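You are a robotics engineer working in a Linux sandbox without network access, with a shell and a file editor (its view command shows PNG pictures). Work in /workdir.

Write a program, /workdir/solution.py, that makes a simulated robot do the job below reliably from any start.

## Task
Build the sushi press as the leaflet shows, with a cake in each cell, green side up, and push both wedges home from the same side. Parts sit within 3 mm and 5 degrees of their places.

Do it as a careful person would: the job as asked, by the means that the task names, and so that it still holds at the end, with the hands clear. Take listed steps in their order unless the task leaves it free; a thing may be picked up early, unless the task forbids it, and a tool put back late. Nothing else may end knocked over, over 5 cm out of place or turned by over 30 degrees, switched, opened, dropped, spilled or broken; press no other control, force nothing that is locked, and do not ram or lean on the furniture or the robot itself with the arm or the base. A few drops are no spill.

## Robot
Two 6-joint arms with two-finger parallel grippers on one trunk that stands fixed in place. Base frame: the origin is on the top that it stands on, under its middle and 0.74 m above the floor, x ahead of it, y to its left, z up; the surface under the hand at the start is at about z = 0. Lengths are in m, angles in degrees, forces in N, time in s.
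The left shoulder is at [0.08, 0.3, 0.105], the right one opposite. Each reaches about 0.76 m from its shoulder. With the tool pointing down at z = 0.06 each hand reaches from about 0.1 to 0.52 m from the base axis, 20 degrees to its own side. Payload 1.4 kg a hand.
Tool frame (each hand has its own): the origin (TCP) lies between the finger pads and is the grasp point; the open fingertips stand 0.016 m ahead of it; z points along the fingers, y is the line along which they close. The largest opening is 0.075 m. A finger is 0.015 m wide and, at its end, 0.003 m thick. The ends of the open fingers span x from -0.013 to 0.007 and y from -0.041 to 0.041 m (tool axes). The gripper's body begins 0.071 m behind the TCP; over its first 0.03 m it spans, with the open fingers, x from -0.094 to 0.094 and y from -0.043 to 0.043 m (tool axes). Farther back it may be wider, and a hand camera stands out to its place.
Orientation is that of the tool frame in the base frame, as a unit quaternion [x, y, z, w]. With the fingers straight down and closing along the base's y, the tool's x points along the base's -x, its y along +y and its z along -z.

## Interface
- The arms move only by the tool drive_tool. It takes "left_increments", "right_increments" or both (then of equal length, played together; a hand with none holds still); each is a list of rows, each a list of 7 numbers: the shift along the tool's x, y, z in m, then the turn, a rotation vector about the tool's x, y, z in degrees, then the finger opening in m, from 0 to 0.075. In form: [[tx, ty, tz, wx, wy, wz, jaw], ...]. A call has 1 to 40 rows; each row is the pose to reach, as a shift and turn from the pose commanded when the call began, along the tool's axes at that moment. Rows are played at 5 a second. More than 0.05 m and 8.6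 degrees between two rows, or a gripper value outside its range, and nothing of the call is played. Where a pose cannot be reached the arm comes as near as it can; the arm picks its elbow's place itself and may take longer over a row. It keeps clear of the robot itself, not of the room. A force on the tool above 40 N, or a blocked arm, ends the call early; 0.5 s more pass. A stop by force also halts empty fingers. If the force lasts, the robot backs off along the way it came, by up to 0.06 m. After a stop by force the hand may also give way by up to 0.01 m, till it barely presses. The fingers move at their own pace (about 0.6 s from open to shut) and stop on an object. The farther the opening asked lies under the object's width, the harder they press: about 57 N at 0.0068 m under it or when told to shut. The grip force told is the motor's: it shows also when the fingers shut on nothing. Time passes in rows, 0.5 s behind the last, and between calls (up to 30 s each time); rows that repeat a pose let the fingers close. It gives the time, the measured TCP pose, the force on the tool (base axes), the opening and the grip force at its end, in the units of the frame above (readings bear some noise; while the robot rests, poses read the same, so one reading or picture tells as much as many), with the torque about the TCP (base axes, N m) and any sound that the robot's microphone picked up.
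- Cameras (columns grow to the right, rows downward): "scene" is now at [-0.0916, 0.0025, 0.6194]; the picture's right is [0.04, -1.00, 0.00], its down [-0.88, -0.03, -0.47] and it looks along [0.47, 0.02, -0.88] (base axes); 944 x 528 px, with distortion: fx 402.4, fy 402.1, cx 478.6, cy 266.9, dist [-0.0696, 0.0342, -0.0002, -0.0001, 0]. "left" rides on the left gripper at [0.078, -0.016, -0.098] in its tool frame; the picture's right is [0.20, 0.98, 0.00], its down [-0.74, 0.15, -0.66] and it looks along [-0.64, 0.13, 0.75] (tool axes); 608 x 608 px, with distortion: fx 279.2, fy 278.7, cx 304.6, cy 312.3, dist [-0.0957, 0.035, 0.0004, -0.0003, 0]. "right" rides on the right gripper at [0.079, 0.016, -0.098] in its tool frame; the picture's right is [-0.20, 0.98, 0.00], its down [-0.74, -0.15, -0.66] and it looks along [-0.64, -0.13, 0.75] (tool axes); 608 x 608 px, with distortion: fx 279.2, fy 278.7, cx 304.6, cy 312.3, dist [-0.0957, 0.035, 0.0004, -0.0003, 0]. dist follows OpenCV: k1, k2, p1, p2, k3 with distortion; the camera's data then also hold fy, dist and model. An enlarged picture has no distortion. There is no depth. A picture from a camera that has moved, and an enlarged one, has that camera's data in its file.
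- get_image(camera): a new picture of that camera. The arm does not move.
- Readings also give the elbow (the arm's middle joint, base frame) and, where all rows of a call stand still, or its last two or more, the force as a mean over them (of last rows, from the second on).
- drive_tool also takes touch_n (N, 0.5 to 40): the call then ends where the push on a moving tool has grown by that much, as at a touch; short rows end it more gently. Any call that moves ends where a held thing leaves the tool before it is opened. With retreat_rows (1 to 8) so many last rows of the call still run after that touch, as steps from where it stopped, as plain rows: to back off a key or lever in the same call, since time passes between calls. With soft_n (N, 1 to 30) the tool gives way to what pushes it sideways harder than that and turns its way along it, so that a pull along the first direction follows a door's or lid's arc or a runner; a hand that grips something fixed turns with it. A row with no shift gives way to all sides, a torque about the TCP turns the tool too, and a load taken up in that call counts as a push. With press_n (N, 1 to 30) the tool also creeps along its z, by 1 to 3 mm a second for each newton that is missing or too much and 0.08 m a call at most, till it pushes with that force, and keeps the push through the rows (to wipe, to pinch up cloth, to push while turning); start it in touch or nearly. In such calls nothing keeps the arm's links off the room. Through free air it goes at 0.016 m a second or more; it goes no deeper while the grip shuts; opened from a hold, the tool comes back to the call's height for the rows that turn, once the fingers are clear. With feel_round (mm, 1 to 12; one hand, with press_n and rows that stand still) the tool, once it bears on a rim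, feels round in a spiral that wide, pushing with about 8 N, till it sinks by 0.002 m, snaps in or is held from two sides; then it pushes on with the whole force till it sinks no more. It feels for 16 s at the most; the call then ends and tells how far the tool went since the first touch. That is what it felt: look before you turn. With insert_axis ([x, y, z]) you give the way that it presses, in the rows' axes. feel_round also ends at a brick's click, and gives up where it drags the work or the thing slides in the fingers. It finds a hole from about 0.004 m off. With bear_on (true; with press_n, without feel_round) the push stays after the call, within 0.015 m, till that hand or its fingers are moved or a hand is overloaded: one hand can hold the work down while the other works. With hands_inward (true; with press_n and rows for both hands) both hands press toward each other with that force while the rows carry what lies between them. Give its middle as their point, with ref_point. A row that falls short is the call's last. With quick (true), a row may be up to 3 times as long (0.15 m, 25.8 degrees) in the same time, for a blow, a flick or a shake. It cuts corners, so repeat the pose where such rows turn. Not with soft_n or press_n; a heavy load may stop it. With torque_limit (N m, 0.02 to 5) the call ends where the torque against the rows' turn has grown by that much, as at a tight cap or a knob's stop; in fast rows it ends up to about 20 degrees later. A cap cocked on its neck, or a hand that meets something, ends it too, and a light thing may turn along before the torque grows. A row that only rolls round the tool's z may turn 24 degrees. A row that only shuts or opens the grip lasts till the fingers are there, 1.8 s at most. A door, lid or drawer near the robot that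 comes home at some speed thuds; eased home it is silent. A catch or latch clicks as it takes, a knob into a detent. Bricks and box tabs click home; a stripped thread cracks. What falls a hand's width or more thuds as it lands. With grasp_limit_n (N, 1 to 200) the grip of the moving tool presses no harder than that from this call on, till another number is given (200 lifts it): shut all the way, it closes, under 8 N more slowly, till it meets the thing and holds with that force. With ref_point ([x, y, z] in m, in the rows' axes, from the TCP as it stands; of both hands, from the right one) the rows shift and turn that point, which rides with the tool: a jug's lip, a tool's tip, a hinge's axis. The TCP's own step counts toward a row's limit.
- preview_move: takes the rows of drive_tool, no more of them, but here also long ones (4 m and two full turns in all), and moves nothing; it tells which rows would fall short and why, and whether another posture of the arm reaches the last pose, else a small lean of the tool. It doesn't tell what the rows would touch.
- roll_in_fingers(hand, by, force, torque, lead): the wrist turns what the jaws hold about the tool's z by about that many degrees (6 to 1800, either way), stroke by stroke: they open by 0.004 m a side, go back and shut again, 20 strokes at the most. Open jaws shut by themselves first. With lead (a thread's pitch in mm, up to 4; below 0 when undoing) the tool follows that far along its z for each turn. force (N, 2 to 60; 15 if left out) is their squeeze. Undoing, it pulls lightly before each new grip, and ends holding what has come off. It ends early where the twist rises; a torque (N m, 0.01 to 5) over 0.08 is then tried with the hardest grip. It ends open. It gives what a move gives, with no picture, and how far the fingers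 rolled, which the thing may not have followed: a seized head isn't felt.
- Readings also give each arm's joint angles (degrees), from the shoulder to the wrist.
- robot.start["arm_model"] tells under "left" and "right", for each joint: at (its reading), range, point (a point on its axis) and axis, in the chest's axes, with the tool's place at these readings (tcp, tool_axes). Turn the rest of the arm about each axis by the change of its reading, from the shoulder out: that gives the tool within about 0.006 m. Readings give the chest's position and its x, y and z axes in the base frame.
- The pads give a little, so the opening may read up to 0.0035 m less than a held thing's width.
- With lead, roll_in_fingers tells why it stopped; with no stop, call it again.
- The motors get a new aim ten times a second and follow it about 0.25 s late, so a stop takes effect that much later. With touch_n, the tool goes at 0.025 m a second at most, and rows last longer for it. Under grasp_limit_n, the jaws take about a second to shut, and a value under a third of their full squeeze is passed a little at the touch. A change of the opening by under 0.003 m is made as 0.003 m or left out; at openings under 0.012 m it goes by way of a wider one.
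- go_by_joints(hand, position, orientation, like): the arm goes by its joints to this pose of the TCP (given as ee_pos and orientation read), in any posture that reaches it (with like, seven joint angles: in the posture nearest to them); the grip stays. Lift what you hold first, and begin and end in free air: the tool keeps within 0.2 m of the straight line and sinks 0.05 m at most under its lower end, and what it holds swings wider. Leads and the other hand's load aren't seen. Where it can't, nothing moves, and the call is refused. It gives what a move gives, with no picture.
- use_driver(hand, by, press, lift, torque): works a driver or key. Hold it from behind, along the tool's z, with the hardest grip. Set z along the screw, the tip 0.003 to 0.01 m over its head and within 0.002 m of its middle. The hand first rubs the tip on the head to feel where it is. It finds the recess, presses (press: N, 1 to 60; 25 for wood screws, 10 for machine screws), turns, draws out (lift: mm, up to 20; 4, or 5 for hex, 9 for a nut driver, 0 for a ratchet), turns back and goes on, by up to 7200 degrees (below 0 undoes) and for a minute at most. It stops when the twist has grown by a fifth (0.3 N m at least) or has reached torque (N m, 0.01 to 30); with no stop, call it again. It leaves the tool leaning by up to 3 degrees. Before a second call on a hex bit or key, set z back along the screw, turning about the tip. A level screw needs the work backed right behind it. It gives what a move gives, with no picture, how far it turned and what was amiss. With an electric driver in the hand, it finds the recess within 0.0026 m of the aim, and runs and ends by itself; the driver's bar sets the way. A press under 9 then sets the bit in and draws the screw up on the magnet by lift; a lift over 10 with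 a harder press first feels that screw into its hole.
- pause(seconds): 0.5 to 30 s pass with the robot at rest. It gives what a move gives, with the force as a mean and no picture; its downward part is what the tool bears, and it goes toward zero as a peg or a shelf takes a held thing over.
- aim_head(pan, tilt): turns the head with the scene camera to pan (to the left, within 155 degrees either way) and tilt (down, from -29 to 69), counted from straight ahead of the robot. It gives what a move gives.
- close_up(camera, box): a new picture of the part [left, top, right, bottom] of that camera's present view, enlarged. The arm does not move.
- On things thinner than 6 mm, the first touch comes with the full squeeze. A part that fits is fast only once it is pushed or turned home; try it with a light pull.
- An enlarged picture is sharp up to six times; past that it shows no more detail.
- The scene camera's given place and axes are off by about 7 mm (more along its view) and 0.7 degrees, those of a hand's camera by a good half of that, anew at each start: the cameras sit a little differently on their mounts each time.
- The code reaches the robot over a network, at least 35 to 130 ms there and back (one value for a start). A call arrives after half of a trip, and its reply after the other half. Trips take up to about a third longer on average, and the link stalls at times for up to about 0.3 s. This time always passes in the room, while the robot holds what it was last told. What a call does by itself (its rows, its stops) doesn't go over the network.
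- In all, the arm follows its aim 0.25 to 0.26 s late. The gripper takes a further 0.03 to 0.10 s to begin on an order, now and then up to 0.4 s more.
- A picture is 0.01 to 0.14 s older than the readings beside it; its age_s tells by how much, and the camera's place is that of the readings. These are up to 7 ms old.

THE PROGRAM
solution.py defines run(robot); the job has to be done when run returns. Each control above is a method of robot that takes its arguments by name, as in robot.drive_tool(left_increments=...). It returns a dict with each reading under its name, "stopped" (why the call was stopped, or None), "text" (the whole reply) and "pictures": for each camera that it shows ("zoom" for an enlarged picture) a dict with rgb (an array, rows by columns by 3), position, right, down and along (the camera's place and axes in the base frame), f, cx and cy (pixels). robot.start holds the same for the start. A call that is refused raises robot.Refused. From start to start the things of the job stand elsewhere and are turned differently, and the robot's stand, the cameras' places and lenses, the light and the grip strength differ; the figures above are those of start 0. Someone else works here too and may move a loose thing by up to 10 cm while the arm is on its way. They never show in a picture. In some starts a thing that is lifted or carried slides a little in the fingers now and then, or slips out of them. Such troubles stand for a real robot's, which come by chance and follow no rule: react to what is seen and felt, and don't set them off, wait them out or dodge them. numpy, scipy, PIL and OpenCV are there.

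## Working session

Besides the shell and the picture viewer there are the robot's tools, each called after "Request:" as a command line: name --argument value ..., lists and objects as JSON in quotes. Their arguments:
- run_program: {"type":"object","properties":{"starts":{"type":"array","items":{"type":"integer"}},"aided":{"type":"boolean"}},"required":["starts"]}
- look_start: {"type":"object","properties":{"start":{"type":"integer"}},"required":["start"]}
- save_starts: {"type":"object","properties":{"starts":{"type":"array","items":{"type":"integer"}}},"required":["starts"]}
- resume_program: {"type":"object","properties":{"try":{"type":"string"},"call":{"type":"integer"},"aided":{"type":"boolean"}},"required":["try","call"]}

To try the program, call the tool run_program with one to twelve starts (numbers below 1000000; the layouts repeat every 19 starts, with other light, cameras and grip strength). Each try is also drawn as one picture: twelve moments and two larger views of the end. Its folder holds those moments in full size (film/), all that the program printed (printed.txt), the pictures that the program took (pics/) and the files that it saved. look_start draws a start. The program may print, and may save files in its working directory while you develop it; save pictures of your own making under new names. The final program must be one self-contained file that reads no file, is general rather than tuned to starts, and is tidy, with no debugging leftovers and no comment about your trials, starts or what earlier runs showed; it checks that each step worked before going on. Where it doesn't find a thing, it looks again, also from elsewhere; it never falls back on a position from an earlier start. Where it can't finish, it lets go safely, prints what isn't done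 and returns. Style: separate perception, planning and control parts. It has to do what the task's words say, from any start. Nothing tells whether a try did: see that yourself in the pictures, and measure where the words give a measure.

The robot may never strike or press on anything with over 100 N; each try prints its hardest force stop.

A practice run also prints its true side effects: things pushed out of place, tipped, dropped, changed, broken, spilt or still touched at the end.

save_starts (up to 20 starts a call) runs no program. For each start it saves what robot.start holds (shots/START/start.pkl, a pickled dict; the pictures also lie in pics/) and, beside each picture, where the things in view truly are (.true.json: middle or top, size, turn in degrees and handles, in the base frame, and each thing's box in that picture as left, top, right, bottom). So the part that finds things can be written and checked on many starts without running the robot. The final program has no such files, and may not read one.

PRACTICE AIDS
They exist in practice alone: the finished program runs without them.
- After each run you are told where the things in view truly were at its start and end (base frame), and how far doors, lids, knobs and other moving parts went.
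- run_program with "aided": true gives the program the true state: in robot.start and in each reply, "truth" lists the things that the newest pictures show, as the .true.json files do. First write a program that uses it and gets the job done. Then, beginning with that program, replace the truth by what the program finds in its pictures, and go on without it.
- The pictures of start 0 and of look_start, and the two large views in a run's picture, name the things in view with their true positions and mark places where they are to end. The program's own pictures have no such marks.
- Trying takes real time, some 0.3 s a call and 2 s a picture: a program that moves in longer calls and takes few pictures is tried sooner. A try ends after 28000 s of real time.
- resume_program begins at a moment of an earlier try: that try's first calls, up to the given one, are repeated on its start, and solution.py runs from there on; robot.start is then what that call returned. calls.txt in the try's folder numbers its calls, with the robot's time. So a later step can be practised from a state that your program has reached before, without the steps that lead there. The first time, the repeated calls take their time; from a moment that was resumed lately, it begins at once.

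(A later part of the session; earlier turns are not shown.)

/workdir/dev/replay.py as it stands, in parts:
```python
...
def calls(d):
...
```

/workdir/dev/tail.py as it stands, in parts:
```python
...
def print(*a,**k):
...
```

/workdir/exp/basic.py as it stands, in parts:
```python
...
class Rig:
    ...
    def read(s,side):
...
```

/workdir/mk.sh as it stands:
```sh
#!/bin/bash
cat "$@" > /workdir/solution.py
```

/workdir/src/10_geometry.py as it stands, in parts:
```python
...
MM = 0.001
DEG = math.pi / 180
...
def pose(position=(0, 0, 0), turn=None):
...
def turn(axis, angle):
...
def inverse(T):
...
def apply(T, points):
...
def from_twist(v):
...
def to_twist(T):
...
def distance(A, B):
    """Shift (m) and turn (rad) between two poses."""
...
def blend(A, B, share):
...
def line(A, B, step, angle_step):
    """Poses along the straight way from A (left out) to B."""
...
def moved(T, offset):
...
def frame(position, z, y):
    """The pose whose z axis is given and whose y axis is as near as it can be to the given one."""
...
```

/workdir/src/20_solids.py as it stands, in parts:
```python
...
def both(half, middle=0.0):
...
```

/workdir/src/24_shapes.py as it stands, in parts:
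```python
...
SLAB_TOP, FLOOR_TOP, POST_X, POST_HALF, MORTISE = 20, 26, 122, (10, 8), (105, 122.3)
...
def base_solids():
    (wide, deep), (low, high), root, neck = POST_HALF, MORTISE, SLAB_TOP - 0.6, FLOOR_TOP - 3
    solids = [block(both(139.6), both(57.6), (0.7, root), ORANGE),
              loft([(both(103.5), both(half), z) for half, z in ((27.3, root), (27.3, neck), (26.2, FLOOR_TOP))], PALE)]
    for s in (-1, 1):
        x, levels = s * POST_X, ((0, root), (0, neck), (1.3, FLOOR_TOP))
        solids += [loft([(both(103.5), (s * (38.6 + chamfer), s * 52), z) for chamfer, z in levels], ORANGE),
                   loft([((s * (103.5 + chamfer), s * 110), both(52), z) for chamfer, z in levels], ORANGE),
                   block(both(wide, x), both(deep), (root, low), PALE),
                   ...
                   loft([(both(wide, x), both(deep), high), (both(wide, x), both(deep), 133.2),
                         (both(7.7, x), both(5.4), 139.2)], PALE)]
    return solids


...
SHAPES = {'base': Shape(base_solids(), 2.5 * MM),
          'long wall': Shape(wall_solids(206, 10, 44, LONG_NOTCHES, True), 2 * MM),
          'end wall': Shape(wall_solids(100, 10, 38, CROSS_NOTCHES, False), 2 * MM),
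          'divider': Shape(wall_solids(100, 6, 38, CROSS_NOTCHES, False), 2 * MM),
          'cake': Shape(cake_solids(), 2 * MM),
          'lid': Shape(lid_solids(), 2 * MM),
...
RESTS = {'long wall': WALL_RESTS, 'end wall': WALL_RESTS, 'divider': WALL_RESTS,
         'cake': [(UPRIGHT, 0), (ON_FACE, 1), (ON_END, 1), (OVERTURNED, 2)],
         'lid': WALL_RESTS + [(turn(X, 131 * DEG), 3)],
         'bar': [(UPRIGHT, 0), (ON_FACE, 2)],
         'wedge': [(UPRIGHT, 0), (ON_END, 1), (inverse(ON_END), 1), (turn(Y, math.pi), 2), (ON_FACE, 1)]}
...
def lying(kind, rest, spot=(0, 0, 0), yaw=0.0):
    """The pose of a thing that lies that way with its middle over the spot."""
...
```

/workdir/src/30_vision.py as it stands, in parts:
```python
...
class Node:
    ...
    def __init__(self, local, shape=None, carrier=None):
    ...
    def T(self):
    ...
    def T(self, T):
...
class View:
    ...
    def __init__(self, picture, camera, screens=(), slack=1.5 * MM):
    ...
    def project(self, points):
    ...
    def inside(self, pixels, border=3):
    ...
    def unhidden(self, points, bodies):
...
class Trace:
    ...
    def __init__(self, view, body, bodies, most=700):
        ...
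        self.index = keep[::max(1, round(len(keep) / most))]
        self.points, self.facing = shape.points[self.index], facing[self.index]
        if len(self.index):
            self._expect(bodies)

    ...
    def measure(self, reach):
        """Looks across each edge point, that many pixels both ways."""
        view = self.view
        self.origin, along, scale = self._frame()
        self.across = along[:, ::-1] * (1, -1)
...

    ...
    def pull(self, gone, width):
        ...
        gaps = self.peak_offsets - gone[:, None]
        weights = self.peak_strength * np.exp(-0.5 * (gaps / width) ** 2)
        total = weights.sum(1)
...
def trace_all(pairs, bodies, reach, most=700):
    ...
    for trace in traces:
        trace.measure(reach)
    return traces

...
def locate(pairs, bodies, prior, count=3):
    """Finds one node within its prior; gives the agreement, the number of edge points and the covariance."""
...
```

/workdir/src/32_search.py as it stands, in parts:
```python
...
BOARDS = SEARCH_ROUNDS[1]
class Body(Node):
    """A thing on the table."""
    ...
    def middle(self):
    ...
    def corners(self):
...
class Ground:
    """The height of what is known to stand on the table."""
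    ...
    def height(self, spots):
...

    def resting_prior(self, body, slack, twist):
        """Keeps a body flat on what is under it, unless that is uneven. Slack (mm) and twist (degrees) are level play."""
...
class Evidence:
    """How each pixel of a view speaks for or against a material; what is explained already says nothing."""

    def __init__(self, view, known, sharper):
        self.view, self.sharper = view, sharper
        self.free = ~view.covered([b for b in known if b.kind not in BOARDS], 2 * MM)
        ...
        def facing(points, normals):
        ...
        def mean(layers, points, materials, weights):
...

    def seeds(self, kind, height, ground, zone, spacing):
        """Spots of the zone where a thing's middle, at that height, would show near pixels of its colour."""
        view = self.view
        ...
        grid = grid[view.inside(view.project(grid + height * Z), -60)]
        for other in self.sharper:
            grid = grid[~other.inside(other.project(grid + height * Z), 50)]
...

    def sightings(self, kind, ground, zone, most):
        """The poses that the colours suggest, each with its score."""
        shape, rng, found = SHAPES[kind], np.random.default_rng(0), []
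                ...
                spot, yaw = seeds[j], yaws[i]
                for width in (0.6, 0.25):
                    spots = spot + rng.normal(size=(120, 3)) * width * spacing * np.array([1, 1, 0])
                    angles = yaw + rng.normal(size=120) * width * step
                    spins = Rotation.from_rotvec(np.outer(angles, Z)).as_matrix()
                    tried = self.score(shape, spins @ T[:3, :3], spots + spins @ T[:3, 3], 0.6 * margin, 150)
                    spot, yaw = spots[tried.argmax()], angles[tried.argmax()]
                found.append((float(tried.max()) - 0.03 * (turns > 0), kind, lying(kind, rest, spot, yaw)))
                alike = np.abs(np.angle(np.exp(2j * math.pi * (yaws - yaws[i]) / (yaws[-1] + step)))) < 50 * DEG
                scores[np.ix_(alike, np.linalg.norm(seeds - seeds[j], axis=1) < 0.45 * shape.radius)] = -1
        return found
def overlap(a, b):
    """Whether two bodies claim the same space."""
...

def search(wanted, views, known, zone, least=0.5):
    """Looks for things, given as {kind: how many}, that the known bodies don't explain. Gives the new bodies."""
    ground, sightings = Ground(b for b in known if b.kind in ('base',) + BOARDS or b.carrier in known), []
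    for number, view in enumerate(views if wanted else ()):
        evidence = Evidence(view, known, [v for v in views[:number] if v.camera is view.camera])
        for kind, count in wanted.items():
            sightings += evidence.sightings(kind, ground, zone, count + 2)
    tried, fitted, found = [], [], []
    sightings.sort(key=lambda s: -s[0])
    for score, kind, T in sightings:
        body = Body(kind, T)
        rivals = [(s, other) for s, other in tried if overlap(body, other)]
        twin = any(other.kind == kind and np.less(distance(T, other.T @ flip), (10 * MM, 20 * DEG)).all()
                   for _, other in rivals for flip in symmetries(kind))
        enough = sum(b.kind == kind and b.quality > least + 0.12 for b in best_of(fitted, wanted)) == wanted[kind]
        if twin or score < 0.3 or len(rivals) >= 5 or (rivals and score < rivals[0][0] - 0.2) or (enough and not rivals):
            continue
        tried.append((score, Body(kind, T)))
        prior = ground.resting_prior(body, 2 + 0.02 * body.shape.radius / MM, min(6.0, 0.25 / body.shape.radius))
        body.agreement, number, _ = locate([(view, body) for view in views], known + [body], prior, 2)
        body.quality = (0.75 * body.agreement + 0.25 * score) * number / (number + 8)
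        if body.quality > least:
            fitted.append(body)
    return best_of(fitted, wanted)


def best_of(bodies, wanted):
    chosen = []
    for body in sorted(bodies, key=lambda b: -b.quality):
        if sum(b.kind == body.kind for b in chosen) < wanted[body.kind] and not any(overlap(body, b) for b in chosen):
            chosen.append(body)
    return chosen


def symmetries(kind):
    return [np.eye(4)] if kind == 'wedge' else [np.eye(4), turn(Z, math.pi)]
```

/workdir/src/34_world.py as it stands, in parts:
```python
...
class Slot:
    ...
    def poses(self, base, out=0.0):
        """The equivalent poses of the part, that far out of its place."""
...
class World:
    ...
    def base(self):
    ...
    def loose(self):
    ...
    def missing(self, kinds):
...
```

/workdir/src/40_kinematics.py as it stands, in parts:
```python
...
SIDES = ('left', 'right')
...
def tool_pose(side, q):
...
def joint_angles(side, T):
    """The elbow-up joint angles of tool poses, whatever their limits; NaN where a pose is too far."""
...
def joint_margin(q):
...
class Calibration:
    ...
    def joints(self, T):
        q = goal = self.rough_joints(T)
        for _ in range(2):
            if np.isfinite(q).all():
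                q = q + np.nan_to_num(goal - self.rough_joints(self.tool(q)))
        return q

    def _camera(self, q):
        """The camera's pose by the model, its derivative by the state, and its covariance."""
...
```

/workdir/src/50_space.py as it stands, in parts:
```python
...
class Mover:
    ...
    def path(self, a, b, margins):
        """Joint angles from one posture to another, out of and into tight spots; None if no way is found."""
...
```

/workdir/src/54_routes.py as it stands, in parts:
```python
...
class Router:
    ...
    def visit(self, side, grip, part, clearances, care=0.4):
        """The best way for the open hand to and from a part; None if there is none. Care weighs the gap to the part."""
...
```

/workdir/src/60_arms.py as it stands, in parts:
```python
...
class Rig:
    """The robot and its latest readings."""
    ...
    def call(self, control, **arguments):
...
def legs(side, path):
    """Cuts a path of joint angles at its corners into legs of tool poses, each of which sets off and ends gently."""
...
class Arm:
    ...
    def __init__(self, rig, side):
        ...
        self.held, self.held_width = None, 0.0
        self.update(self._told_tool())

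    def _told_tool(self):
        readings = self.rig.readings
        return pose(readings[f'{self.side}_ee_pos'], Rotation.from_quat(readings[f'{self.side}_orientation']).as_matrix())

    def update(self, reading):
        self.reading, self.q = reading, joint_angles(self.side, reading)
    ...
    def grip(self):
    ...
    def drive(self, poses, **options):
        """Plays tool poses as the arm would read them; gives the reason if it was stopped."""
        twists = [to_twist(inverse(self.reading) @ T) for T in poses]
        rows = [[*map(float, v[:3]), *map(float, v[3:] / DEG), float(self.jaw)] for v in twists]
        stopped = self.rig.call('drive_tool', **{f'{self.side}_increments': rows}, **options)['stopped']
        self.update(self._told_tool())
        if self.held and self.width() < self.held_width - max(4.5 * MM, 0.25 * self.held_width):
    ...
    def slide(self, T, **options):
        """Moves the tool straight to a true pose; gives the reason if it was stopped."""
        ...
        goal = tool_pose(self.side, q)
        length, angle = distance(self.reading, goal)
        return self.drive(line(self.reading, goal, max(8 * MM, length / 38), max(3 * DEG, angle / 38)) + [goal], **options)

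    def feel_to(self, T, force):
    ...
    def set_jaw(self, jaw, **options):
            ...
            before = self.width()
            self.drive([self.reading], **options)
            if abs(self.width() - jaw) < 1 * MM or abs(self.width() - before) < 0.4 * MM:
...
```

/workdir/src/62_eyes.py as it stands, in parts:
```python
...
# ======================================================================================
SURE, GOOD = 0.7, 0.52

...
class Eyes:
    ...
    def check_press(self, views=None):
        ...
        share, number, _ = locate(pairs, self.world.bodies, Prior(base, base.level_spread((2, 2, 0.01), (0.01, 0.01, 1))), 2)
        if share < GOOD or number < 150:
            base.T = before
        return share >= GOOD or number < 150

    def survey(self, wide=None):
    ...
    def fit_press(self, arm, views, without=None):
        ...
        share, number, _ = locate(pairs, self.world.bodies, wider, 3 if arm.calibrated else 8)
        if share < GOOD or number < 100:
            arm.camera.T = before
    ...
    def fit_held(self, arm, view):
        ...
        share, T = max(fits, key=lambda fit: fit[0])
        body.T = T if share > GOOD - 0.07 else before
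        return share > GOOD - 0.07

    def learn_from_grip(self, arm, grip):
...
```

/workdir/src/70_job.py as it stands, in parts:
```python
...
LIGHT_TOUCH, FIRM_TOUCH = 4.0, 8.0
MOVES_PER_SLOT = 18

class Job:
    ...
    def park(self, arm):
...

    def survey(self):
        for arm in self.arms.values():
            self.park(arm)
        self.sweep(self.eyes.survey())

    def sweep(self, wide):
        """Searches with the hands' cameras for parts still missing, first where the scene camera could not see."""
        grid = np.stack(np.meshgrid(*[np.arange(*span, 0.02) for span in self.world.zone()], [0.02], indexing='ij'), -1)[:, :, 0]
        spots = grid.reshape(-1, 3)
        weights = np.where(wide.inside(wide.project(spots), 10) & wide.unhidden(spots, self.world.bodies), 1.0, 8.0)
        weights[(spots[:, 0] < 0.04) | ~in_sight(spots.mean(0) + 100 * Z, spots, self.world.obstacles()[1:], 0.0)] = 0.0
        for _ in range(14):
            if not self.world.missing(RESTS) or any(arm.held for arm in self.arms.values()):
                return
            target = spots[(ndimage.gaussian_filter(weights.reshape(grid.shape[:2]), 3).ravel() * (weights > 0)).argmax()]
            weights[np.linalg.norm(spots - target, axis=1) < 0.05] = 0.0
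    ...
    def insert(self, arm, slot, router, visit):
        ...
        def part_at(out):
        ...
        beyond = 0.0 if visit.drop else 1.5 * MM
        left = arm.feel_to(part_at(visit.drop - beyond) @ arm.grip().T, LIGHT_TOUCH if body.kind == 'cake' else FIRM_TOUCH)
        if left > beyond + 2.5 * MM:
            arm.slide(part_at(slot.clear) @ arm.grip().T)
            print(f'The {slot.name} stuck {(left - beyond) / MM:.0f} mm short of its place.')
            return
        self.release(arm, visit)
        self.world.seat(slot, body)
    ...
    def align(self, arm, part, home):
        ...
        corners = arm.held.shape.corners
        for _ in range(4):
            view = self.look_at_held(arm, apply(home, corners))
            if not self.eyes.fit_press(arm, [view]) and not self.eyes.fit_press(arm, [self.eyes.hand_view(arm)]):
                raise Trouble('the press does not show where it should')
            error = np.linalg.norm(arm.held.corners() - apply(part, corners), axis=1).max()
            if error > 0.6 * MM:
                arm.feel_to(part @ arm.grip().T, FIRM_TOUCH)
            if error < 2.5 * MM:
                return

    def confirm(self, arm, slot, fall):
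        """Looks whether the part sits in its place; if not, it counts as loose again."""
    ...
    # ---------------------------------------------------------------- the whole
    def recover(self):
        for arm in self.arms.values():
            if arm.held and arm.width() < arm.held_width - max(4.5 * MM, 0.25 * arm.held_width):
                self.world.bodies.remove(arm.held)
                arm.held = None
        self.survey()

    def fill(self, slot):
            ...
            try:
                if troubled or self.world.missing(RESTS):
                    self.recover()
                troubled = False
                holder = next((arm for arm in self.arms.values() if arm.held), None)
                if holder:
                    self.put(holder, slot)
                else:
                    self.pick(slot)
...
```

```bash
cd /workdir && cat > dev/c1.py <<'E'
# commanded vs reached, per joint
import sys,glob,pickle; sys.path.insert(0,'/workdir')
for f in sorted(glob.glob('/workdir/src/*.py'))[:8]: exec(compile(open(f).read(),f,'exec'))
np.set_printoptions(precision=2,suppress=True,linewidth=220,floatmode='fixed',sign=' ')
f=open(glob.glob(sys.argv[1]+'*')[0]+'/calls.pkl','rb'); n=-1; C={}; Q={}
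lo,hi=int(sys.argv[2]),int(sys.argv[3])
def rd(rep,s): return pose(rep[s+'_ee_pos'],Rotation.from_quat(rep[s+'_orientation']).as_matrix())
last=None
while True:
    try: name,kw,rep=pickle.load(f)
    except EOFError: break
    n+=1
    if name=='start':
        for s in SIDES: C[s]=rd(rep,s); Q[s]=joint_angles(s,C[s])
    if name=='drive_tool':
        s='left' if 'left_increments' in kw else 'right'; r=np.array(kw[s+'_increments'][-1]); last=s
        C[s]=C[s]@from_twist(np.r_[r[:3],r[3:6]*DEG]); R=rd(rep,s); q=joint_angles(s,R); qc=joint_angles(s,C[s])
        if lo<=n<=hi: print(n,s[0],'%2d'%len(kw[s+'_increments']),'T' if 'touch_n' in kw else ' ','S' if rep['stopped'] else ' ','err mm',(R[:3,3]-C[s][:3,3])/MM,'dq',(q-qc)/DEG,'moved',np.round((q-Q[s])/DEG).astype(int))
        Q[s]=q
    elif name=='close_up' and last and lo<=n<=hi and last+'_ee_pos' in rep:
        R=rd(rep,last); print(n,'pic        err mm',(R[:3,3]-C[last][:3,3])/MM)
E
python3 dev/c1.py runs/010 29 62; python3 dev/c1.py runs/010 146 165
```

```text
29 r 20     err mm [-0.40  0.14  0.36] dq [ 0.02 -0.21  0.15 -0.07 -0.11 -0.20] moved [-50   8 -19   4  25  40]
30 r 20     err mm [ 1.34 -0.50 -0.09] dq [ 0.43  0.08 -0.06  0.09 -0.23  0.06] moved [-49   9 -19   4  25  41]
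31 l  1     err mm [ 0.89  1.22 -0.56] dq [-0.26  0.00  0.11 -0.28 -0.02 -0.05] moved [ 0  0  0  0  0  0]
32 l 18     err mm [-0.47  0.49 -2.85] dq [ 0.08 -0.10  0.71 -0.47  0.08 -0.01] moved [-56  -7  -9 -10 -23 -42]
33 l 21     err mm [ 0.41  2.16 -0.38] dq [ 0.31  0.07 -0.13  0.27  0.23  0.58] moved [-70  14   3  14 -15 -37]
35 l 13     err mm [-0.06 -0.44  1.27] dq [-0.04 -0.01 -0.22  0.08 -0.04 -0.24] moved [-13  -9  -6  -9   8  28]
36 l 23     err mm [-0.98  0.43  0.34] dq [ 0.05 -0.19  0.14  0.04 -0.20 -0.30] moved [-28  13  -1   7  35  79]
37 l 23     err mm [ 0.05 -0.14 -0.66] dq [ 0.04 -0.02  0.09 -0.27 -0.15 -0.25] moved [-25  14  -1   7  32  70]
38 l  3     err mm [-0.50  0.26  1.33] dq [-0.08 -0.10 -0.12  0.24  0.02 -0.39] moved [ 0  0  2 -2  0  0]
40 l  7     err mm [-1.81  0.40 -1.77] dq [-0.26 -0.08  0.52 -0.07  0.07 -0.33] moved [ 0 -8 -6 -9  8 -1]
41 l 15     err mm [ 0.76  0.25  0.57] dq [ 0.06  0.09 -0.05 -0.02  0.25  0.26] moved [  4 -65  61 -30 -18  -6]
43 l 21     err mm [-0.34  0.65 -0.15] dq [-0.15 -0.31  0.27 -0.16  0.45  0.29] moved [ 52  53 -51  32 -62 -38]
45 l  4     err mm [ 1.08  0.68 -1.47] dq [ 0.24  0.23  0.08 -0.04 -0.21  0.55] moved [-1 -1 -4 -1  4 -7]
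46 l  7     err mm [-0.71  1.02 -0.13] dq [ 0.04 -0.52  0.67 -0.38 -0.02  0.28] moved [-15   1   0  -3  16 -27]
47 l  3     err mm [-0.30  0.33  0.30] dq [ 0.02 -0.22  0.21 -0.11 -0.04  0.12] moved [ 0  1 -1  0  0  0]
49 l 20     err mm [-0.03 -0.24 -0.32] dq [-0.04 -0.01  0.10 -0.19  0.02  0.31] moved [-26   3   4  -1  45 -96]
51 l  1     err mm [-0.33 -0.34 -0.42] dq [-0.09 -0.01  0.12 -0.18  0.03  0.25] moved [ 0  0  0  0  0  0]
52 l 25     err mm [-0.12  0.92 -0.95] dq [ 0.32 -0.17  0.21 -0.54 -0.18  0.60] moved [ 82 -23  35   3  15 111]
54 l 28     err mm [ 0.54  0.90 -1.41] dq [-0.18  0.07  0.25 -0.36 -0.00 -0.01] moved [ 96  13 -26   0 -45 -33]
55 r  1     err mm [ 1.14 -0.70 -0.09] dq [ 0.36  0.08 -0.06  0.03 -0.13 -0.00] moved [ 0  0  0  0  0  0]
56 l  1     err mm [ 0.44  0.90 -1.31] dq [-0.10  0.02  0.27 -0.40 -0.10 -0.02] moved [ 0  0  0  0  0  0]
57 r  1     err mm [ 1.14 -0.70 -0.09] dq [ 0.36  0.08 -0.06  0.03 -0.13 -0.00] moved [ 0  0  0  0  0  0]
58 r  9     err mm [-0.33  0.00  0.44] dq [-0.05 -0.25 -0.02 -0.01 -0.07 -0.04] moved [  4 -13  27   6  16  23]
60 r  9     err mm [-0.19 -0.99  2.12] dq [-0.12  0.12 -0.63  0.38  0.22  0.21] moved [ -4  14 -28  -5 -16 -23]
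61 l  1     err mm [ 0.44  0.80 -1.31] dq [-0.09 -0.00  0.29 -0.40 -0.10 -0.02] moved [ 0  0  0  0  0  0]
62 l 17     err mm [-1.60  0.55 -0.66] dq [ 0.58  0.03  0.12  0.19 -0.02  0.87] moved [-57 -32  38  -2 -31 -39]
147 l 11     err mm [-0.11  0.64 -1.60] dq [ 0.16  0.31  0.04 -0.14 -0.44  0.48] moved [ 21  17 -27  -6  14 -17]
148 r  1     err mm [ 0.62 -0.37  0.98] dq [ 0.02 -0.07 -0.16  0.12  0.21  0.03] moved [ 0  0  0  0  0  0]
149 l  1     err mm [-0.81  0.64 -1.80] dq [ 0.13  0.31  0.09 -0.26 -0.11  0.21] moved [ 0  0  0  0  0  0]
150 l 22     err mm [-0.01  0.13 -0.34] dq [ 0.04 -0.07  0.13 -0.17 -0.02 -0.07] moved [-55 -14  18  -1   0  50]
151 l 22     err mm [ 0.75  0.34 -0.46] dq [ 0.03  0.36 -0.11 -0.13  0.05 -0.09] moved [-54 -13  19  -2  -1  51]
153 l  2     err mm [ 1.15  0.76 -0.71] dq [ 0.46  0.30 -0.06 -0.26 -0.23  0.45] moved [ 0  0  0  0  0  1]
154 l  5 T   err mm [-0.13 -1.41  0.08] dq [-0.40  0.05 -0.06  0.14 -0.09 -0.32] moved [-2  1  6 -7  0 -2]
155 l  2 T   err mm [-0.35  0.27 -0.35] dq [ 0.15 -0.13  0.16 -0.12 -0.05 -0.00] moved [ 1  0  1 -2  0  1]
156 l  1     err mm [-0.15 -0.23 -0.35] dq [-0.02 -0.11  0.14 -0.13 -0.05 -0.10] moved [ 0  0  0  0  0  0]
157 l  1     err mm [-0.15 -0.23 -0.35] dq [-0.02 -0.11  0.14 -0.13 -0.05 -0.10] moved [ 0  0  0  0  0  0]
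158 l  3     err mm [-0.91  1.09 -0.59] dq [ 0.45 -0.24  0.27 -0.12 -0.04  0.30] moved [ 1 -1 -3  4  0  0]
160 l  5     err mm [-0.56 -0.07 -0.81] dq [ 0.05 -0.24  0.32 -0.17 -0.04  0.13] moved [  0  -1 -11  12   0   0]
161 l 22     err mm [-0.51 -0.44 -0.93] dq [ 0.00  0.01  0.21  0.02 -0.01  0.50] moved [ 54   8 -10  -8   1 -50]
162 l 22     err mm [ 0.13 -0.62 -1.22] dq [ 0.03 -0.06  0.32 -0.16 -0.03  0.11] moved [ 55   8  -9  -8   0 -51]
163 l  5     err mm [-0.40 -0.26 -1.34] dq [ 0.17 -0.05  0.36 -0.33 -0.15  0.14] moved [  0  12 -12  12  -1   0]
```

```bash
cd /workdir && cat > exp/e10.py <<'E'

import pickle
def run(robot):
    rig=Rig(robot); log=[]; rng=np.random.default_rng(0); side='left'
    def rd(): return pose(rig.readings[side+'_ee_pos'],Rotation.from_quat(rig.readings[side+'_orientation']).as_matrix())
    C=[rd()]
    def go(tag,poses,**o):
        tw=[to_twist(inverse(C[0])@T) for T in poses]
        r=rig.call('drive_tool',left_increments=[[*map(float,v[:3]),*map(float,v[3:]/DEG),0.03] for v in tw],**o)
        C[0]=poses[-1]; log.append((tag,len(poses),o,C[0],rd(),r['stopped'],r['time_s'],r['left_joint angles']))
    q=joint_angles(side,C[0])
    for target in (frame((0.33,0.2,0.125),(0,0,-1),(1,0,0)),frame((0.3,0.3,0.13),(0.3,0,-1),(0,1,0))):
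        q1=joint_angles(side,target)
        if joint_margin(q1)<0: q1=joint_angles(side,target@turn(Z,math.pi))
        for leg in legs(side,[q,q1]): go('far',leg)
        q=q1
        for i in range(6): go('hold',[C[0]])
        go('hold',[C[0]]*10)
        for i in range(110):
            step=rng.choice([0,0.05,0.1,0.2,0.3,0.5,0.8,1.3],6)*rng.choice([-1,1],6)*DEG
            step=np.where(np.abs(q+step-q1)>2*DEG,-step,step); n=rng.choice([1,2,4]); h=rng.choice([0,0,1,4])
            go('step%d'%h,[tool_pose(side,q+step*(k+1)/n) for k in range(n)]+[tool_pose(side,q+step)]*h); q=q+step
        q=q1; T=tool_pose(side,q1); go('back',[T])
        for i in range(24):
            B=moved(T,-0.02*Z); n=[3,6][i%2]; o={'touch_n':8.0} if i%4<2 else {}
            go('down',line(T,B,0.0201/n,1)+[B],**o); go('up',line(B,T,0.0201/n,1)+[T],**o)
    pickle.dump(log,open('log.pkl','wb'))
E
./mk.sh src/*.py exp/e10.py
```

```text
(no output)
```

Request:
run_program --starts '[1]' --aided true

```text
start 1: the program ran to its end; ended at 500 s after 334 calls; force stops 0; side effects: none; picture: runs/011_start1/film.png
truly, at the start (base frame, m): sushi press base middle [0.325, 0.01, 0.07], turned -90.0 degrees; long mould wall middle [0.22, 0.307, 0.03], turned -92.0 degrees; thick end wall middle [0.415, 0.505, 0.019], turned -35.0 degrees; thin divider middle [0.38, 0.331, 0.027], turned -2.0 degrees; long mould wall middle [0.278, 0.305, 0.03], turned -92.0 degrees; thick end wall middle [0.479, 0.363, 0.024], turned 174.0 degrees; thin divider middle [0.377, 0.271, 0.027], turned -2.0 degrees; knotweed sushi cake middle [0.215, 0.049, 0.015], turned 142.0 degrees; knotweed sushi cake middle [0.088, -0.145, 0.015], turned -53.0 degrees; knotweed sushi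 cake middle [0.239, -0.373, 0.023], turned -69.0 degrees; pressing lid middle [0.317, -0.224, 0.027], turned 51.0 degrees; cross bar middle [0.206, -0.491, 0.007], turned -162.0 degrees; wedge middle [0.463, -0.3, 0.018], turned -38.0 degrees; wedge middle [0.431, -0.103, 0.01], turned 165.0 degrees; sushi mould board middle [0.32, 0.303, 0.008], turned -92.0 degrees; sushi cake board middle [0.315, -0.292, 0.004], turned -90.0 degrees
truly, at the end (base frame, m): sushi press base middle [0.325, 0.01, 0.07], turned -90.0 degrees; long mould wall middle [0.22, 0.307, 0.03], turned -92.0 degrees; thick end wall middle [0.415, 0.505, 0.019], turned -35.0 degrees; thin divider middle [0.38, 0.331, 0.027], turned -2.0 degrees; long mould wall middle [0.278, 0.305, 0.03], turned -92.0 degrees; thick end wall middle [0.479, 0.363, 0.024], turned 174.0 degrees; thin divider middle [0.377, 0.271, 0.027], turned -2.0 degrees; knotweed sushi cake middle [0.215, 0.049, 0.015], turned 142.0 degrees; knotweed sushi cake middle [0.088, -0.145, 0.015], turned -53.0 degrees; knotweed sushi cake middle [0.239, -0.373, 0.023], turned -69.0 degrees; pressing lid middle [0.317, -0.224, 0.027], turned 51.0 degrees; cross bar middle [0.206, -0.491, 0.007], turned -162.0 degrees; wedge middle [0.463, -0.3, 0.018], turned -38.0 degrees; wedge middle [0.431, -0.103, 0.01], turned 165.0 degrees; sushi mould board middle [0.32, 0.303, 0.008], turned -92.0 degrees; sushi cake board middle [0.315, -0.292, 0.004], turned -90.0 degrees
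```

```bash
cd /workdir && cat > dev/c2.py <<'E'
import sys,glob,pickle; sys.path.insert(0,'/workdir')
for f in sorted(glob.glob('/workdir/src/*.py'))[:8]: exec(compile(open(f).read(),f,'exec'))
np.set_printoptions(precision=2,suppress=True,linewidth=220,floatmode='fixed',sign=' ')
log=pickle.load(open('runs/011_start1/log.pkl','rb'))
tag=np.array([l[0] for l in log]); qc=np.array([joint_angles('left',l[3]) for l in log])/DEG; q=np.array([joint_angles('left',l[4]) for l in log])/DEG
e=q-qc; pe=np.array([l[4][:3,3]-l[3][:3,3] for l in log])/MM
for i in range(10): print(tag[i],log[i][1],e[i],pe[i],log[i][6])
W,H=500,400; im=np.full((2*H,3*W,3),255,np.uint8)
for j in range(6):
    ox,oy=j%3*W+W//2,j//3*H+H//2
    cv2.line(im,(ox-W//2,oy),(ox+W//2,oy),(0,0,0));cv2.line(im,(ox,oy-H//2),(ox,oy+H//2),(0,0,0)); cv2.line(im,(ox-150,oy+150),(ox+150,oy-150),(200,200,200))
    for i in range(1,len(log)):
        if tag[i].startswith('step'):
            x=qc[i,j]-q[i-1,j]; y=e[i,j]
            cv2.circle(im,(int(ox+x*130),int(oy-y*200)),3,{'step0':(255,0,0),'step1':(0,160,0),'step4':(0,0,255)}[tag[i]],-1)
cv2.imwrite('dev/a.png',im)
for t in ('step0','step1','step4','down','up'): print(t,'sd q',e[tag==t].std(0),'mean',e[tag==t].mean(0),'pos sd',pe[tag==t].std(0),'mean',pe[tag==t].mean(0))
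ii=np.nonzero(tag=='down')[0]
for i in list(ii[:8])+list(ii[24:32]): print(log[i][1],log[i][2],'before',pe[i-1],'down',pe[i],e[i],log[i][5])
E
python3 dev/c2.py
```

```text
far 19 [ 0.17 -0.28  0.37 -0.27 -0.18  0.01] [-0.40  0.60 -0.40] 4.5
hold 1 [ 0.14 -0.20  0.29 -0.17 -0.14 -0.02] [-0.50  0.60 -0.40] 5.3
hold 1 [ 0.14 -0.22  0.32 -0.17 -0.14 -0.03] [-0.60  0.60 -0.40] 6.1
hold 1 [ 0.14 -0.22  0.32 -0.17 -0.14 -0.03] [-0.60  0.60 -0.40] 7.0
hold 1 [ 0.14 -0.22  0.34 -0.19 -0.14 -0.03] [-0.60  0.60 -0.50] 7.8
hold 1 [ 0.14 -0.22  0.34 -0.19 -0.14 -0.03] [-0.60  0.60 -0.50] 8.6
hold 1 [ 0.14 -0.22  0.34 -0.19 -0.14 -0.03] [-0.60  0.60 -0.50] 9.4
hold 10 [ 0.13 -0.24  0.36 -0.19 -0.14 -0.04] [-0.70  0.60 -0.50] 12.1
step1 3 [-0.00  0.05  0.12 -0.17 -0.18 -0.15] [-0.18 -0.58 -0.94] 13.3
step0 2 [-0.10 -0.21  0.19 -0.06  0.06 -0.01] [-0.69 -0.05  0.22] 14.4
step0 sd q [ 0.17  0.18  0.22  0.19  0.16  0.21] mean [ 0.10 -0.02  0.12 -0.15 -0.04  0.14] pos sd [ 0.69  0.72  0.66] mean [ 0.25  0.40 -0.41]
step1 sd q [ 0.16  0.15  0.25  0.22  0.19  0.24] mean [ 0.03 -0.01  0.12 -0.17 -0.02  0.11] pos sd [ 0.86  0.77  0.71] mean [ 0.26  0.13 -0.48]
step4 sd q [ 0.20  0.18  0.22  0.21  0.18  0.23] mean [ 0.12 -0.05  0.18 -0.18 -0.03  0.16] pos sd [ 0.71  0.78  0.71] mean [ 0.15  0.55 -0.53]
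down sd q [ 0.22  0.23  0.27  0.25  0.14  0.13] mean [ 0.12 -0.09  0.10 -0.06  0.03  0.25] pos sd [ 0.70  0.74  0.70] mean [-0.08  0.76  0.03]
up sd q [ 0.20  0.14  0.27  0.23  0.14  0.10] mean [ 0.17 -0.08  0.27 -0.37  0.03  0.29] pos sd [ 0.61  0.77  0.84] mean [ 0.60  0.82 -0.75]
4 {'touch_n': 8.0} before [ 0.30 -0.00  0.30] down [ 1.10  0.90  2.00] [ 0.13 -0.10 -0.33  0.25  0.19  0.30] None
7 {'touch_n': 8.0} before [ 2.40 -0.20  1.80] down [ 1.20  1.20  0.20] [ 0.19 -0.08  0.06 -0.16  0.19  0.35] None
4 {} before [ 1.30  1.50 -1.10] down [ 0.70  0.30 -0.40] [ 0.01 -0.20  0.32 -0.41  0.15  0.33] None
7 {} before [ 0.40 -0.80 -1.00] down [ 0.50  0.60  0.60] [ 0.04 -0.15  0.05 -0.07  0.19  0.12] None
4 {'touch_n': 8.0} before [ 0.30  1.20 -0.80] down [ 0.40  1.40 -0.00] [ 0.17 -0.35  0.40 -0.33  0.15  0.34] None
7 {'touch_n': 8.0} before [ 1.40  1.30 -2.40] down [ 0.10  0.80 -0.00] [ 0.02 -0.27  0.32 -0.23  0.19  0.34] None
4 {} before [ 1.40 -0.00 -0.80] down [ 0.30 -0.00  1.00] [-0.10 -0.17 -0.02  0.01  0.19  0.23] None
7 {} before [ 0.10 -0.40 -0.80] down [ 0.50 -0.20  1.40] [-0.10 -0.09 -0.20  0.12  0.19  0.06] None
4 {'touch_n': 8.0} before [-0.40  1.70 -0.80] down [-0.40  2.40  0.80] [ 0.68 -0.08 -0.13  0.22 -0.29  0.52] None
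7 {'touch_n': 8.0} before [ 0.70  1.70 -0.60] down [ 0.20  1.90 -0.10] [ 0.46  0.19 -0.14  0.10 -0.13  0.44] None
4 {} before [-0.00  1.50  0.90] down [-0.90  1.10 -0.40] [ 0.26  0.05  0.03  0.19 -0.09  0.36] None
7 {} before [ 0.60  1.10 -0.20] down [-0.30 -0.20 -0.90] [ 0.02  0.19  0.03  0.04 -0.14  0.12] None
4 {'touch_n': 8.0} before [ 1.20  1.40 -0.10] down [ 1.90  0.50 -0.30] [ 0.19  0.57 -0.39 -0.03 -0.19  0.28] None
7 {'touch_n': 8.0} before [ 1.50  2.10 -1.20] down [-0.60  1.50  0.50] [ 0.36  0.11 -0.22  0.38 -0.12  0.46] None
4 {} before [ 0.70  1.70 -0.40] down [ 0.80  1.50 -0.20] [ 0.36  0.32 -0.22  0.04 -0.10  0.35] None
7 {} before [ 1.50  1.70 -0.60] down [ 0.10  1.10 -0.30] [ 0.26  0.17 -0.07  0.06 -0.09  0.36] None
```

View /workdir/dev/a.png

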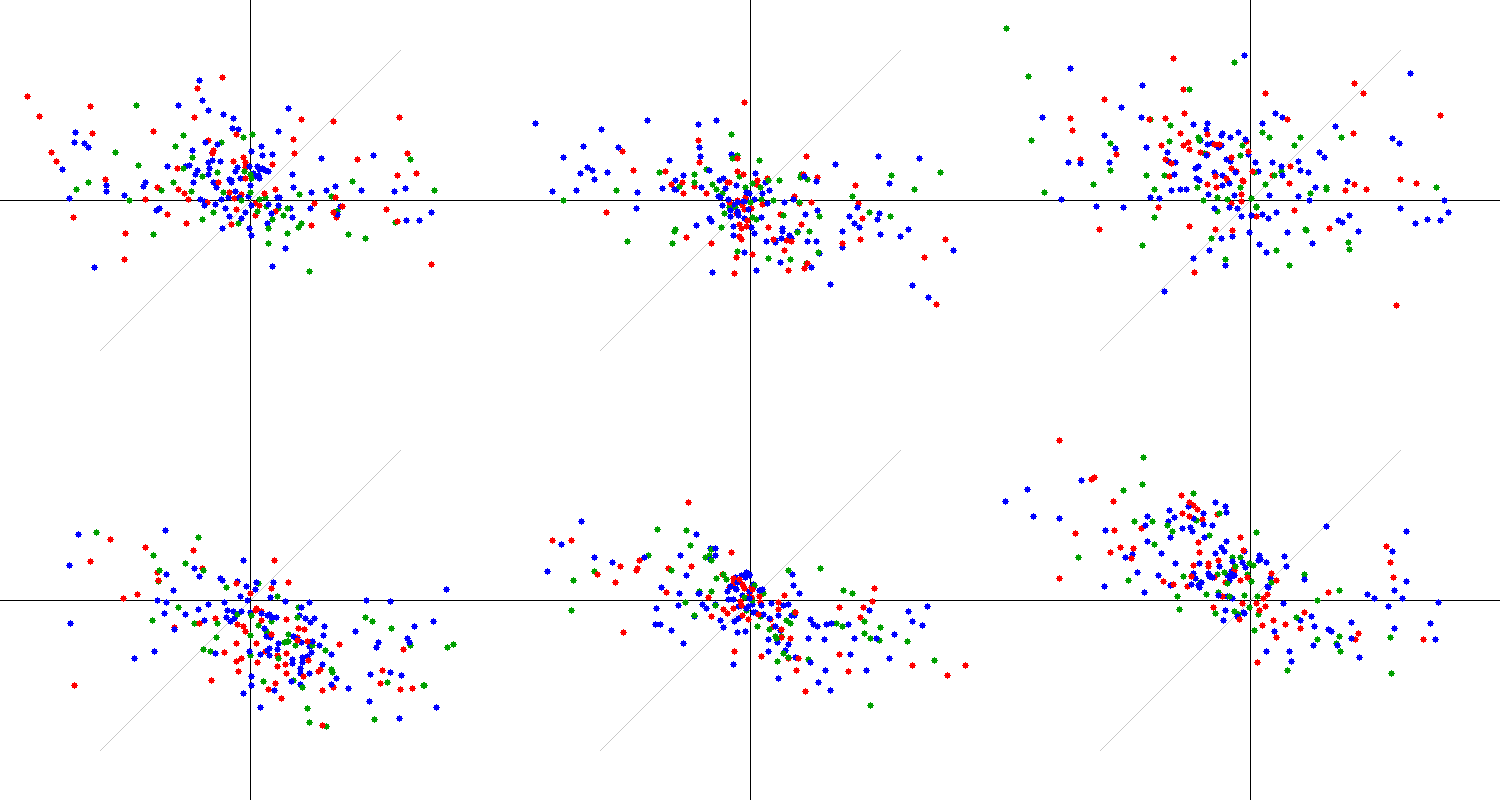

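```bash
cd /workdir && cat > dev/ed.py <<'E'
def sub(path,*pairs):
    path='/workdir/'+path; s=open(path).read()
    for a,b in zip(pairs[::2],pairs[1::2]):
        assert s.count(a)==1,(path,s.count(a),a)
        s=s.replace(a,b)
    open(path,'w').write(s)
def between(path,a,b,new):
    path='/workdir/'+path; s=open(path).read(); i=s.index(a); j=s.index(b,i) if b else len(s)
    open(path,'w').write(s[:i]+new+s[j:])
E
python3 - <<'E'
import sys; sys.path.insert(0,'/workdir/dev')
from ed import *
sub('src/24_shapes.py','FLOOR_TOP - 3\n','FLOOR_TOP - 2\n','((27.3, root), (27.3, neck), (26.2, FLOOR_TOP))','((27.2, root), (27.2, neck), (26.6, FLOOR_TOP))',
 '(1.3, FLOOR_TOP))','(0.8, FLOOR_TOP))','(38.6 + chamfer)','(38.7 + chamfer)','(s * (103.5 + chamfer), s * 110)','(s * (103.7 + chamfer), s * 110)','both(5.4), 139.2)','both(5.4), 138.9)')
sub('src/60_arms.py','''        self.update(self._told_tool())

    def _told_tool''','''        self.update(self._told_tool())
        self.command, self.free_moves = self.reading, 0

    def _told_tool''',
'''        """Plays tool poses as the arm would read them; gives the reason if it was stopped."""
        twists = [to_twist(inverse(self.reading) @ T) for T in poses]''','''        """Plays tool poses as the arm would read them; gives the reason if it was stopped.

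        Rows count from the pose last commanded, which is never told: the readings scatter round it, so it is averaged.
        """
        twists = [to_twist(inverse(self.command) @ T) for T in poses]''',
'''        self.update(self._told_tool())
        if self.held and''','''        self.update(self._told_tool())
        if stopped or distance(poses[-1], self.reading)[0] > 6 * MM:
            self.command, self.free_moves = self.reading, 0
        elif np.abs(twists).max() > 1e-4:
            self.free_moves += 1
            self.command = blend(poses[-1], self.reading, max(0.12, 1 / (self.free_moves + 1)))
        if self.held and''',
'''        length, angle = distance(self.reading, goal)
        return self.drive(line(self.reading, goal,''','''        length, angle = distance(self.command, goal)
        return self.drive(line(self.command, goal,''',
'self.drive([self.reading], **options)','self.drive([self.command], **options)')
sub('src/30_vision.py','''        self.points, self.facing = shape.points[self.index], facing[self.index]
''','''        self.points, self.facing = shape.points[self.index], facing[self.index]
        self.grain = float(np.clip(0.35 * MM * view.focal[0] / np.median(local[:, 2]), 1.0, 2.5))
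''','''        """Looks across each edge point, that many pixels both ways."""
        view = self.view
''','''        """Looks across each edge point, that many pixels both ways."""
        view = self.view
''','''        weights = self.peak_strength * np.exp(-0.5 * (gaps / width) ** 2)''','''        weights = self.peak_strength * np.exp(-0.5 * (gaps / (width * self.grain)) ** 2)''',
'''        trace.measure(reach)
    return traces''','''        trace.measure(round(reach * trace.grain))
    return traces''')
sub('src/32_search.py','''                for width in (0.6, 0.25):
                    spots = spot + rng.normal(size=(120, 3)) * width * spacing * np.array([1, 1, 0])
                    angles = yaw + rng.normal(size=120) * width * step
''','''                for width, slip in ((0.6, 0), (0.15, 0.3), (0.25, 0)):
                    spots = spot + rng.normal(size=(120, 3)) * width * spacing * np.array([1, 1, 0])
                    spots += np.outer(rng.normal(size=120) * slip * shape.radius, (math.cos(yaw), math.sin(yaw), 0))
                    angles = yaw + rng.normal(size=120) * width * step
''','''                found.append((float(tried.max()) - 0.03 * (turns > 0), kind, lying(kind, rest, spot, yaw)))
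                alike = np.abs(np.angle(np.exp(2j * math.pi * (yaws - yaws[i]) / (yaws[-1] + step)))) < 50 * DEG
''','''                for quarter in range(2 if kind == 'cake' else 1):
                    found.append((float(tried.max()) - 0.03 * (turns > 0), kind, lying(kind, rest, spot, yaw + quarter * 90 * DEG)))
                alike = np.abs(np.angle(np.exp(2j * math.pi * (yaws - yaws[i]) / (yaws[-1] + step)))) < 50 * DEG
                alike |= kind == 'cake'
''')
between('src/32_search.py','def search(','def best_of','''def search(wanted, views, known, zone, least=0.5):
    """Looks for things, given as {kind: how many}, that the known bodies don't explain. Gives the new bodies.

    The last view is the widest; large things are sighted in that one alone, small ones in the first that shows them.
    """
    ground, sightings = Ground(b for b in known if b.kind in ('base',) + BOARDS or b.carrier in known), []
    for number, view in enumerate(views if wanted else ()):
        evidence = Evidence(view, known)
        for kind, count in wanted.items():
            large = SHAPES[kind].radius > 75 * MM
            if not large or view is views[-1]:
                sightings += evidence.sightings(kind, ground, zone, count + 3, [] if large else views[:number])
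    tried, fitted = [], []

    def worth_trying(score, body):
        rivals = [(s, other) for s, other in tried if overlap(body, other)]
        twin = any(other.kind == body.kind and np.less(distance(body.T, other.T @ flip), (10 * MM, 20 * DEG)).all()
                   for _, other in rivals for flip in symmetries(body.kind))
        if rivals:
            return not twin and len(rivals) < 6 and score > rivals[0][0] - 0.2
        return sum(b.kind == body.kind and b.quality > least + 0.12 for b in best_of(fitted, wanted)) < wanted[body.kind]
    waiting = [(score, Body(kind, T)) for score, kind, T in sorted(sightings, key=lambda s: -s[0]) if score > 0.3]
    for score, body in waiting * 2:
        if body.agreement or not worth_trying(score, body):
            continue
        tried.append((score, Body(body.kind, body.T)))
        prior = ground.resting_prior(body, 2 + 0.02 * body.shape.radius / MM, min(6.0, 0.25 / body.shape.radius))
        body.agreement, number, _ = locate([(view, body) for view in views], known + [body], prior, 2)
        body.quality = (0.75 * body.agreement + 0.25 * score) * number / (number + 8)
        if body.quality > least:
            fitted.append(body)
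    return best_of(fitted, wanted)


''')
sub('src/32_search.py','''    def __init__(self, view, known, sharper):
        self.view, self.sharper = view, sharper''','''    def __init__(self, view, known):
        self.view = view''','def seeds(self, kind, height, ground, zone, spacing):','def seeds(self, kind, height, ground, zone, spacing, sharper):','for other in self.sharper:','for other in sharper:',
'''    def sightings(self, kind, ground, zone, most):
        """The poses that the colours suggest, each with its score."""''','''    def sightings(self, kind, ground, zone, most, sharper):
        """The poses that the colours suggest where no sharper view shows, each with its score."""''','ground, zone, spacing)\n            if not','ground, zone, spacing, sharper)\n            if not')
sub('src/62_eyes.py','SURE, GOOD = 0.7, 0.52','SURE, GOOD, FAIR = 0.7, 0.52, 0.45',
'''        if share < GOOD or number < 150:
            base.T = before
        return share >= GOOD or number < 150''','''        if share < FAIR or number < 150 or np.abs(apply(before, base.shape.corners) - base.corners()).max() < 1.5 * MM:
            base.T = before
        return share >= FAIR or number < 150''',
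'if share < GOOD or number < 100:','if share < FAIR or number < 100:',
'''        body.T = T if share > GOOD - 0.07 else before
        return share > GOOD - 0.07''','''        body.T = T if share > FAIR else before
        return share > FAIR''','''        return share > GOOD - 0.07
''','''        return share > FAIR
''')
sub('src/70_job.py','''    def survey(self):
        for arm in self.arms.values():
            self.park(arm)
        self.sweep(self.eyes.survey())

    def sweep(self, wide):
        """Searches with the hands' cameras for parts still missing, first where the scene camera could not see."""''','''    def survey(self, kind):
        for arm in self.arms.values():
            self.park(arm)
        self.sweep(self.eyes.survey(), kind)

    def sweep(self, wide, needed=None):
        """Searches with the hands' cameras for missing parts where the scene camera could not see; for a needed kind, everywhere."""''',
'''        weights = np.where(wide.inside(wide.project(spots), 10) & wide.unhidden(spots, self.world.bodies), 1.0, 8.0)
''','''        weights = np.where(wide.inside(wide.project(spots), 10) & wide.unhidden(spots, self.world.bodies), 1.0, 8.0)
''','''            if not self.world.missing(RESTS) or any(arm.held for arm in self.arms.values()):
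                return
''','''            urgent = needed and not any(body.kind == needed for body in self.world.loose())
            if not self.world.missing(RESTS) or self.holder() or not (urgent or (weights > 1).sum() > 12):
                return
''','''    def recover(self):
''','''    def holder(self):
        return next((arm for arm in self.arms.values() if arm.held), None)

    def recover(self, slot):
''','''                arm.held = None
        self.survey()
''','''                arm.held = None
        self.survey(slot.kind)
''','''                if troubled or self.world.missing(RESTS):
                    self.recover()
                troubled = False
                holder = next((arm for arm in self.arms.values() if arm.held), None)
                if holder:
                    self.put(holder, slot)
''','''                if troubled or not (self.holder() or any(body.kind == slot.kind for body in self.world.loose())):
                    self.recover(slot)
                troubled = False
                if self.holder():
                    self.put(self.holder(), slot)
''','MOVES_PER_SLOT = 18','MOVES_PER_SLOT = 10')
E
STOP=10 python3 dev/replay.py runs/010; cat /tmp/replay/dev.txt | cut -c1-150
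```

```text
  39   17 #10   survey: missing {} cam [-0.5 -1.6 -3.2 -0.3  0.5 -0.3]
  39   17 #10       base        q0.66 [323.7   7.4  69.1] tilt 0 err [-1.3 -2.6 -0.9] yaw -90/-90 tilt 0/0
  39   17 #10       mould board q0.61 [317.8 301.    4. ] tilt 0 
  39   17 #10       cake board  q0.55 [ 314.6 -296.3    4. ] tilt 0 
  39   17 #10       leaflet     q0.00 [566.8 -10.5 135.9] tilt 1 
  39   17 #10       long wall   q0.71 [217.8 305.3  30. ] tilt 0 err [-2.2 -1.7 -0. ] yaw 88/-92 tilt 0/0
  39   17 #10       bar         q0.70 [ 206.9 -497.4    6.9] tilt 0 err [ 0.9 -6.4 -0.1] yaw 18/-162 tilt 0/0
  39   17 #10       long wall   q0.69 [275.8 303.   29.8] tilt 0 err [-2.2 -2.  -0.2] yaw 88/-92 tilt 0/0
  39   17 #10       cake        q0.67 [ 239.6 -379.    22.2] tilt 1 err [ 0.6 -6.  -0.8] yaw 112/-69 tilt 1/0
  39   17 #10       lid         q0.60 [ 315.7 -227.3   28.8] tilt 1 err [-1.3 -3.3  1.8] yaw 52/51 tilt 1/0
  39   17 #10       cake        q0.56 [213.3  47.2  14.3] tilt 1 err [-1.7 -1.8 -0.7] yaw 142/142 tilt 1/0
  39   17 #10       cake        q0.51 [  87.5 -151.3   14.8] tilt 0 err [-0.5 -6.3 -0.2] yaw 128/-53 tilt 0/0
  39   17 #10       end wall    q0.84 [411.4 502.6  18.8] tilt 0 err [-3.6 -2.4 -0.2] yaw 145/-35 tilt 0/0
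  39   17 #10       end wall    q0.75 [483.5 366.4  16.3] tilt 6 err [ 4.5  3.4 -7.7] yaw 174/174 tilt 6/6
  39   17 #10       divider     q0.72 [377.5 329.4  26. ] tilt 0 err [-2.5 -1.6 -1. ] yaw 178/-2 tilt 0/0
  39   17 #10       divider     q0.71 [374.9 269.   26.3] tilt 0 err [-2.1 -2.  -0.7] yaw 178/-2 tilt 0/0
  39   17 #10       wedge       q0.66 [ 473.5 -308.5    7. ] tilt 1 err [ 10.5  -8.5 -11. ] yaw -38/-38 tilt 1/0
  39   17 #10       wedge       q0.64 [ 430.2 -105.3    9.9] tilt 3 err [-0.8 -2.3 -0.1] yaw 165/165 tilt 3/0
  45   17 #10 PICK far long wall left w10 tilt 0  jaw 28 g0.6 c0.0 drop None at [217.8 306.8  48. ] 
  45   17 #10 diverged drive_tool drive_tool
```

```bash
cd /workdir && python3 - <<'E'
import sys; sys.path.insert(0,'/workdir/dev')
from ed import *
sub('src/32_search.py','''    def resting_prior(self''','''    def lift(self, body, eye):
        """Draws a body toward the eye till it no longer sinks into the ground; False if there was no need."""
        points, toward = apply(body.T, body.shape.face_points), (eye - body.middle()) / (eye - body.middle())[2]
        for rise in np.arange(14) * MM:
            raised = points + rise * toward
            if (self.height(raised) - raised[:, 2] > 1.5 * MM).mean() < 0.02:
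                body.T = moved(body.T, (rise + MM * (rise > 0)) * toward)
                return rise > 0
        return False

    def resting_prior(self''',
'''        prior = ground.resting_prior(body, 2 + 0.02 * body.shape.radius / MM, min(6.0, 0.25 / body.shape.radius))
        body.agreement, number, _ = locate([(view, body) for view in views], known + [body], prior, 2)
''','''        for _ in range(2):
            prior = ground.resting_prior(body, 2 + 0.02 * body.shape.radius / MM, min(6.0, 0.25 / body.shape.radius))
            body.agreement, number, _ = locate([(view, body) for view in views], known + [body], prior, 2)
            if body.agreement < 0.3 or not ground.lift(body, views[0].camera.T[:3, 3]):
                break
''')
sub('src/70_job.py','''        left = arm.feel_to(part_at(visit.drop - beyond) @ arm.grip().T, LIGHT_TOUCH if body.kind == 'cake' else FIRM_TOUCH)
        if left > beyond + 2.5 * MM:
            arm.slide(part_at(slot.clear) @ arm.grip().T)
            print(f'The {slot.name} stuck {(left - beyond) / MM:.0f} mm short of its place.')
            return
''','''        for _ in range(4):
            left = arm.feel_to(part_at(visit.drop - beyond) @ arm.grip().T, LIGHT_TOUCH if body.kind == 'cake' else FIRM_TOUCH)
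            if left < beyond + 2.5 * MM:
                break
            print(f'The {slot.name} stuck {(left - beyond) / MM:.0f} mm short of its place.')
            arm.slide(part_at(slot.entry + 5 * MM) @ arm.grip().T)
            self.align(arm, part_at(slot.entry + 5 * MM), part_at(0))
        else:
            arm.slide(part_at(slot.clear) @ arm.grip().T)
            return
''')
E
STOP=10 python3 dev/replay.py runs/010; grep -E "end wall|wedge" /tmp/replay/dev.txt | cut -c1-150; ./mk.sh src/*.py dev/tail.py
```

```text
  40   17 #10       end wall    q0.84 [411.  502.8  18.8] tilt 0 err [-4.  -2.2 -0.2] yaw 145/-35 tilt 0/0
  40   17 #10       end wall    q0.74 [481.  365.1  18.6] tilt 6 err [ 2.   2.1 -5.4] yaw 174/174 tilt 6/6
  40   17 #10       wedge       q0.63 [ 430.7 -105.     8.7] tilt 108 err [-0.3 -2.  -1.3] yaw -23/165 tilt 108/0
  40   17 #10       wedge       q0.62 [ 468.9 -306.1   11.6] tilt 0 err [ 5.9 -6.1 -6.4] yaw -39/-38 tilt 0/0
```

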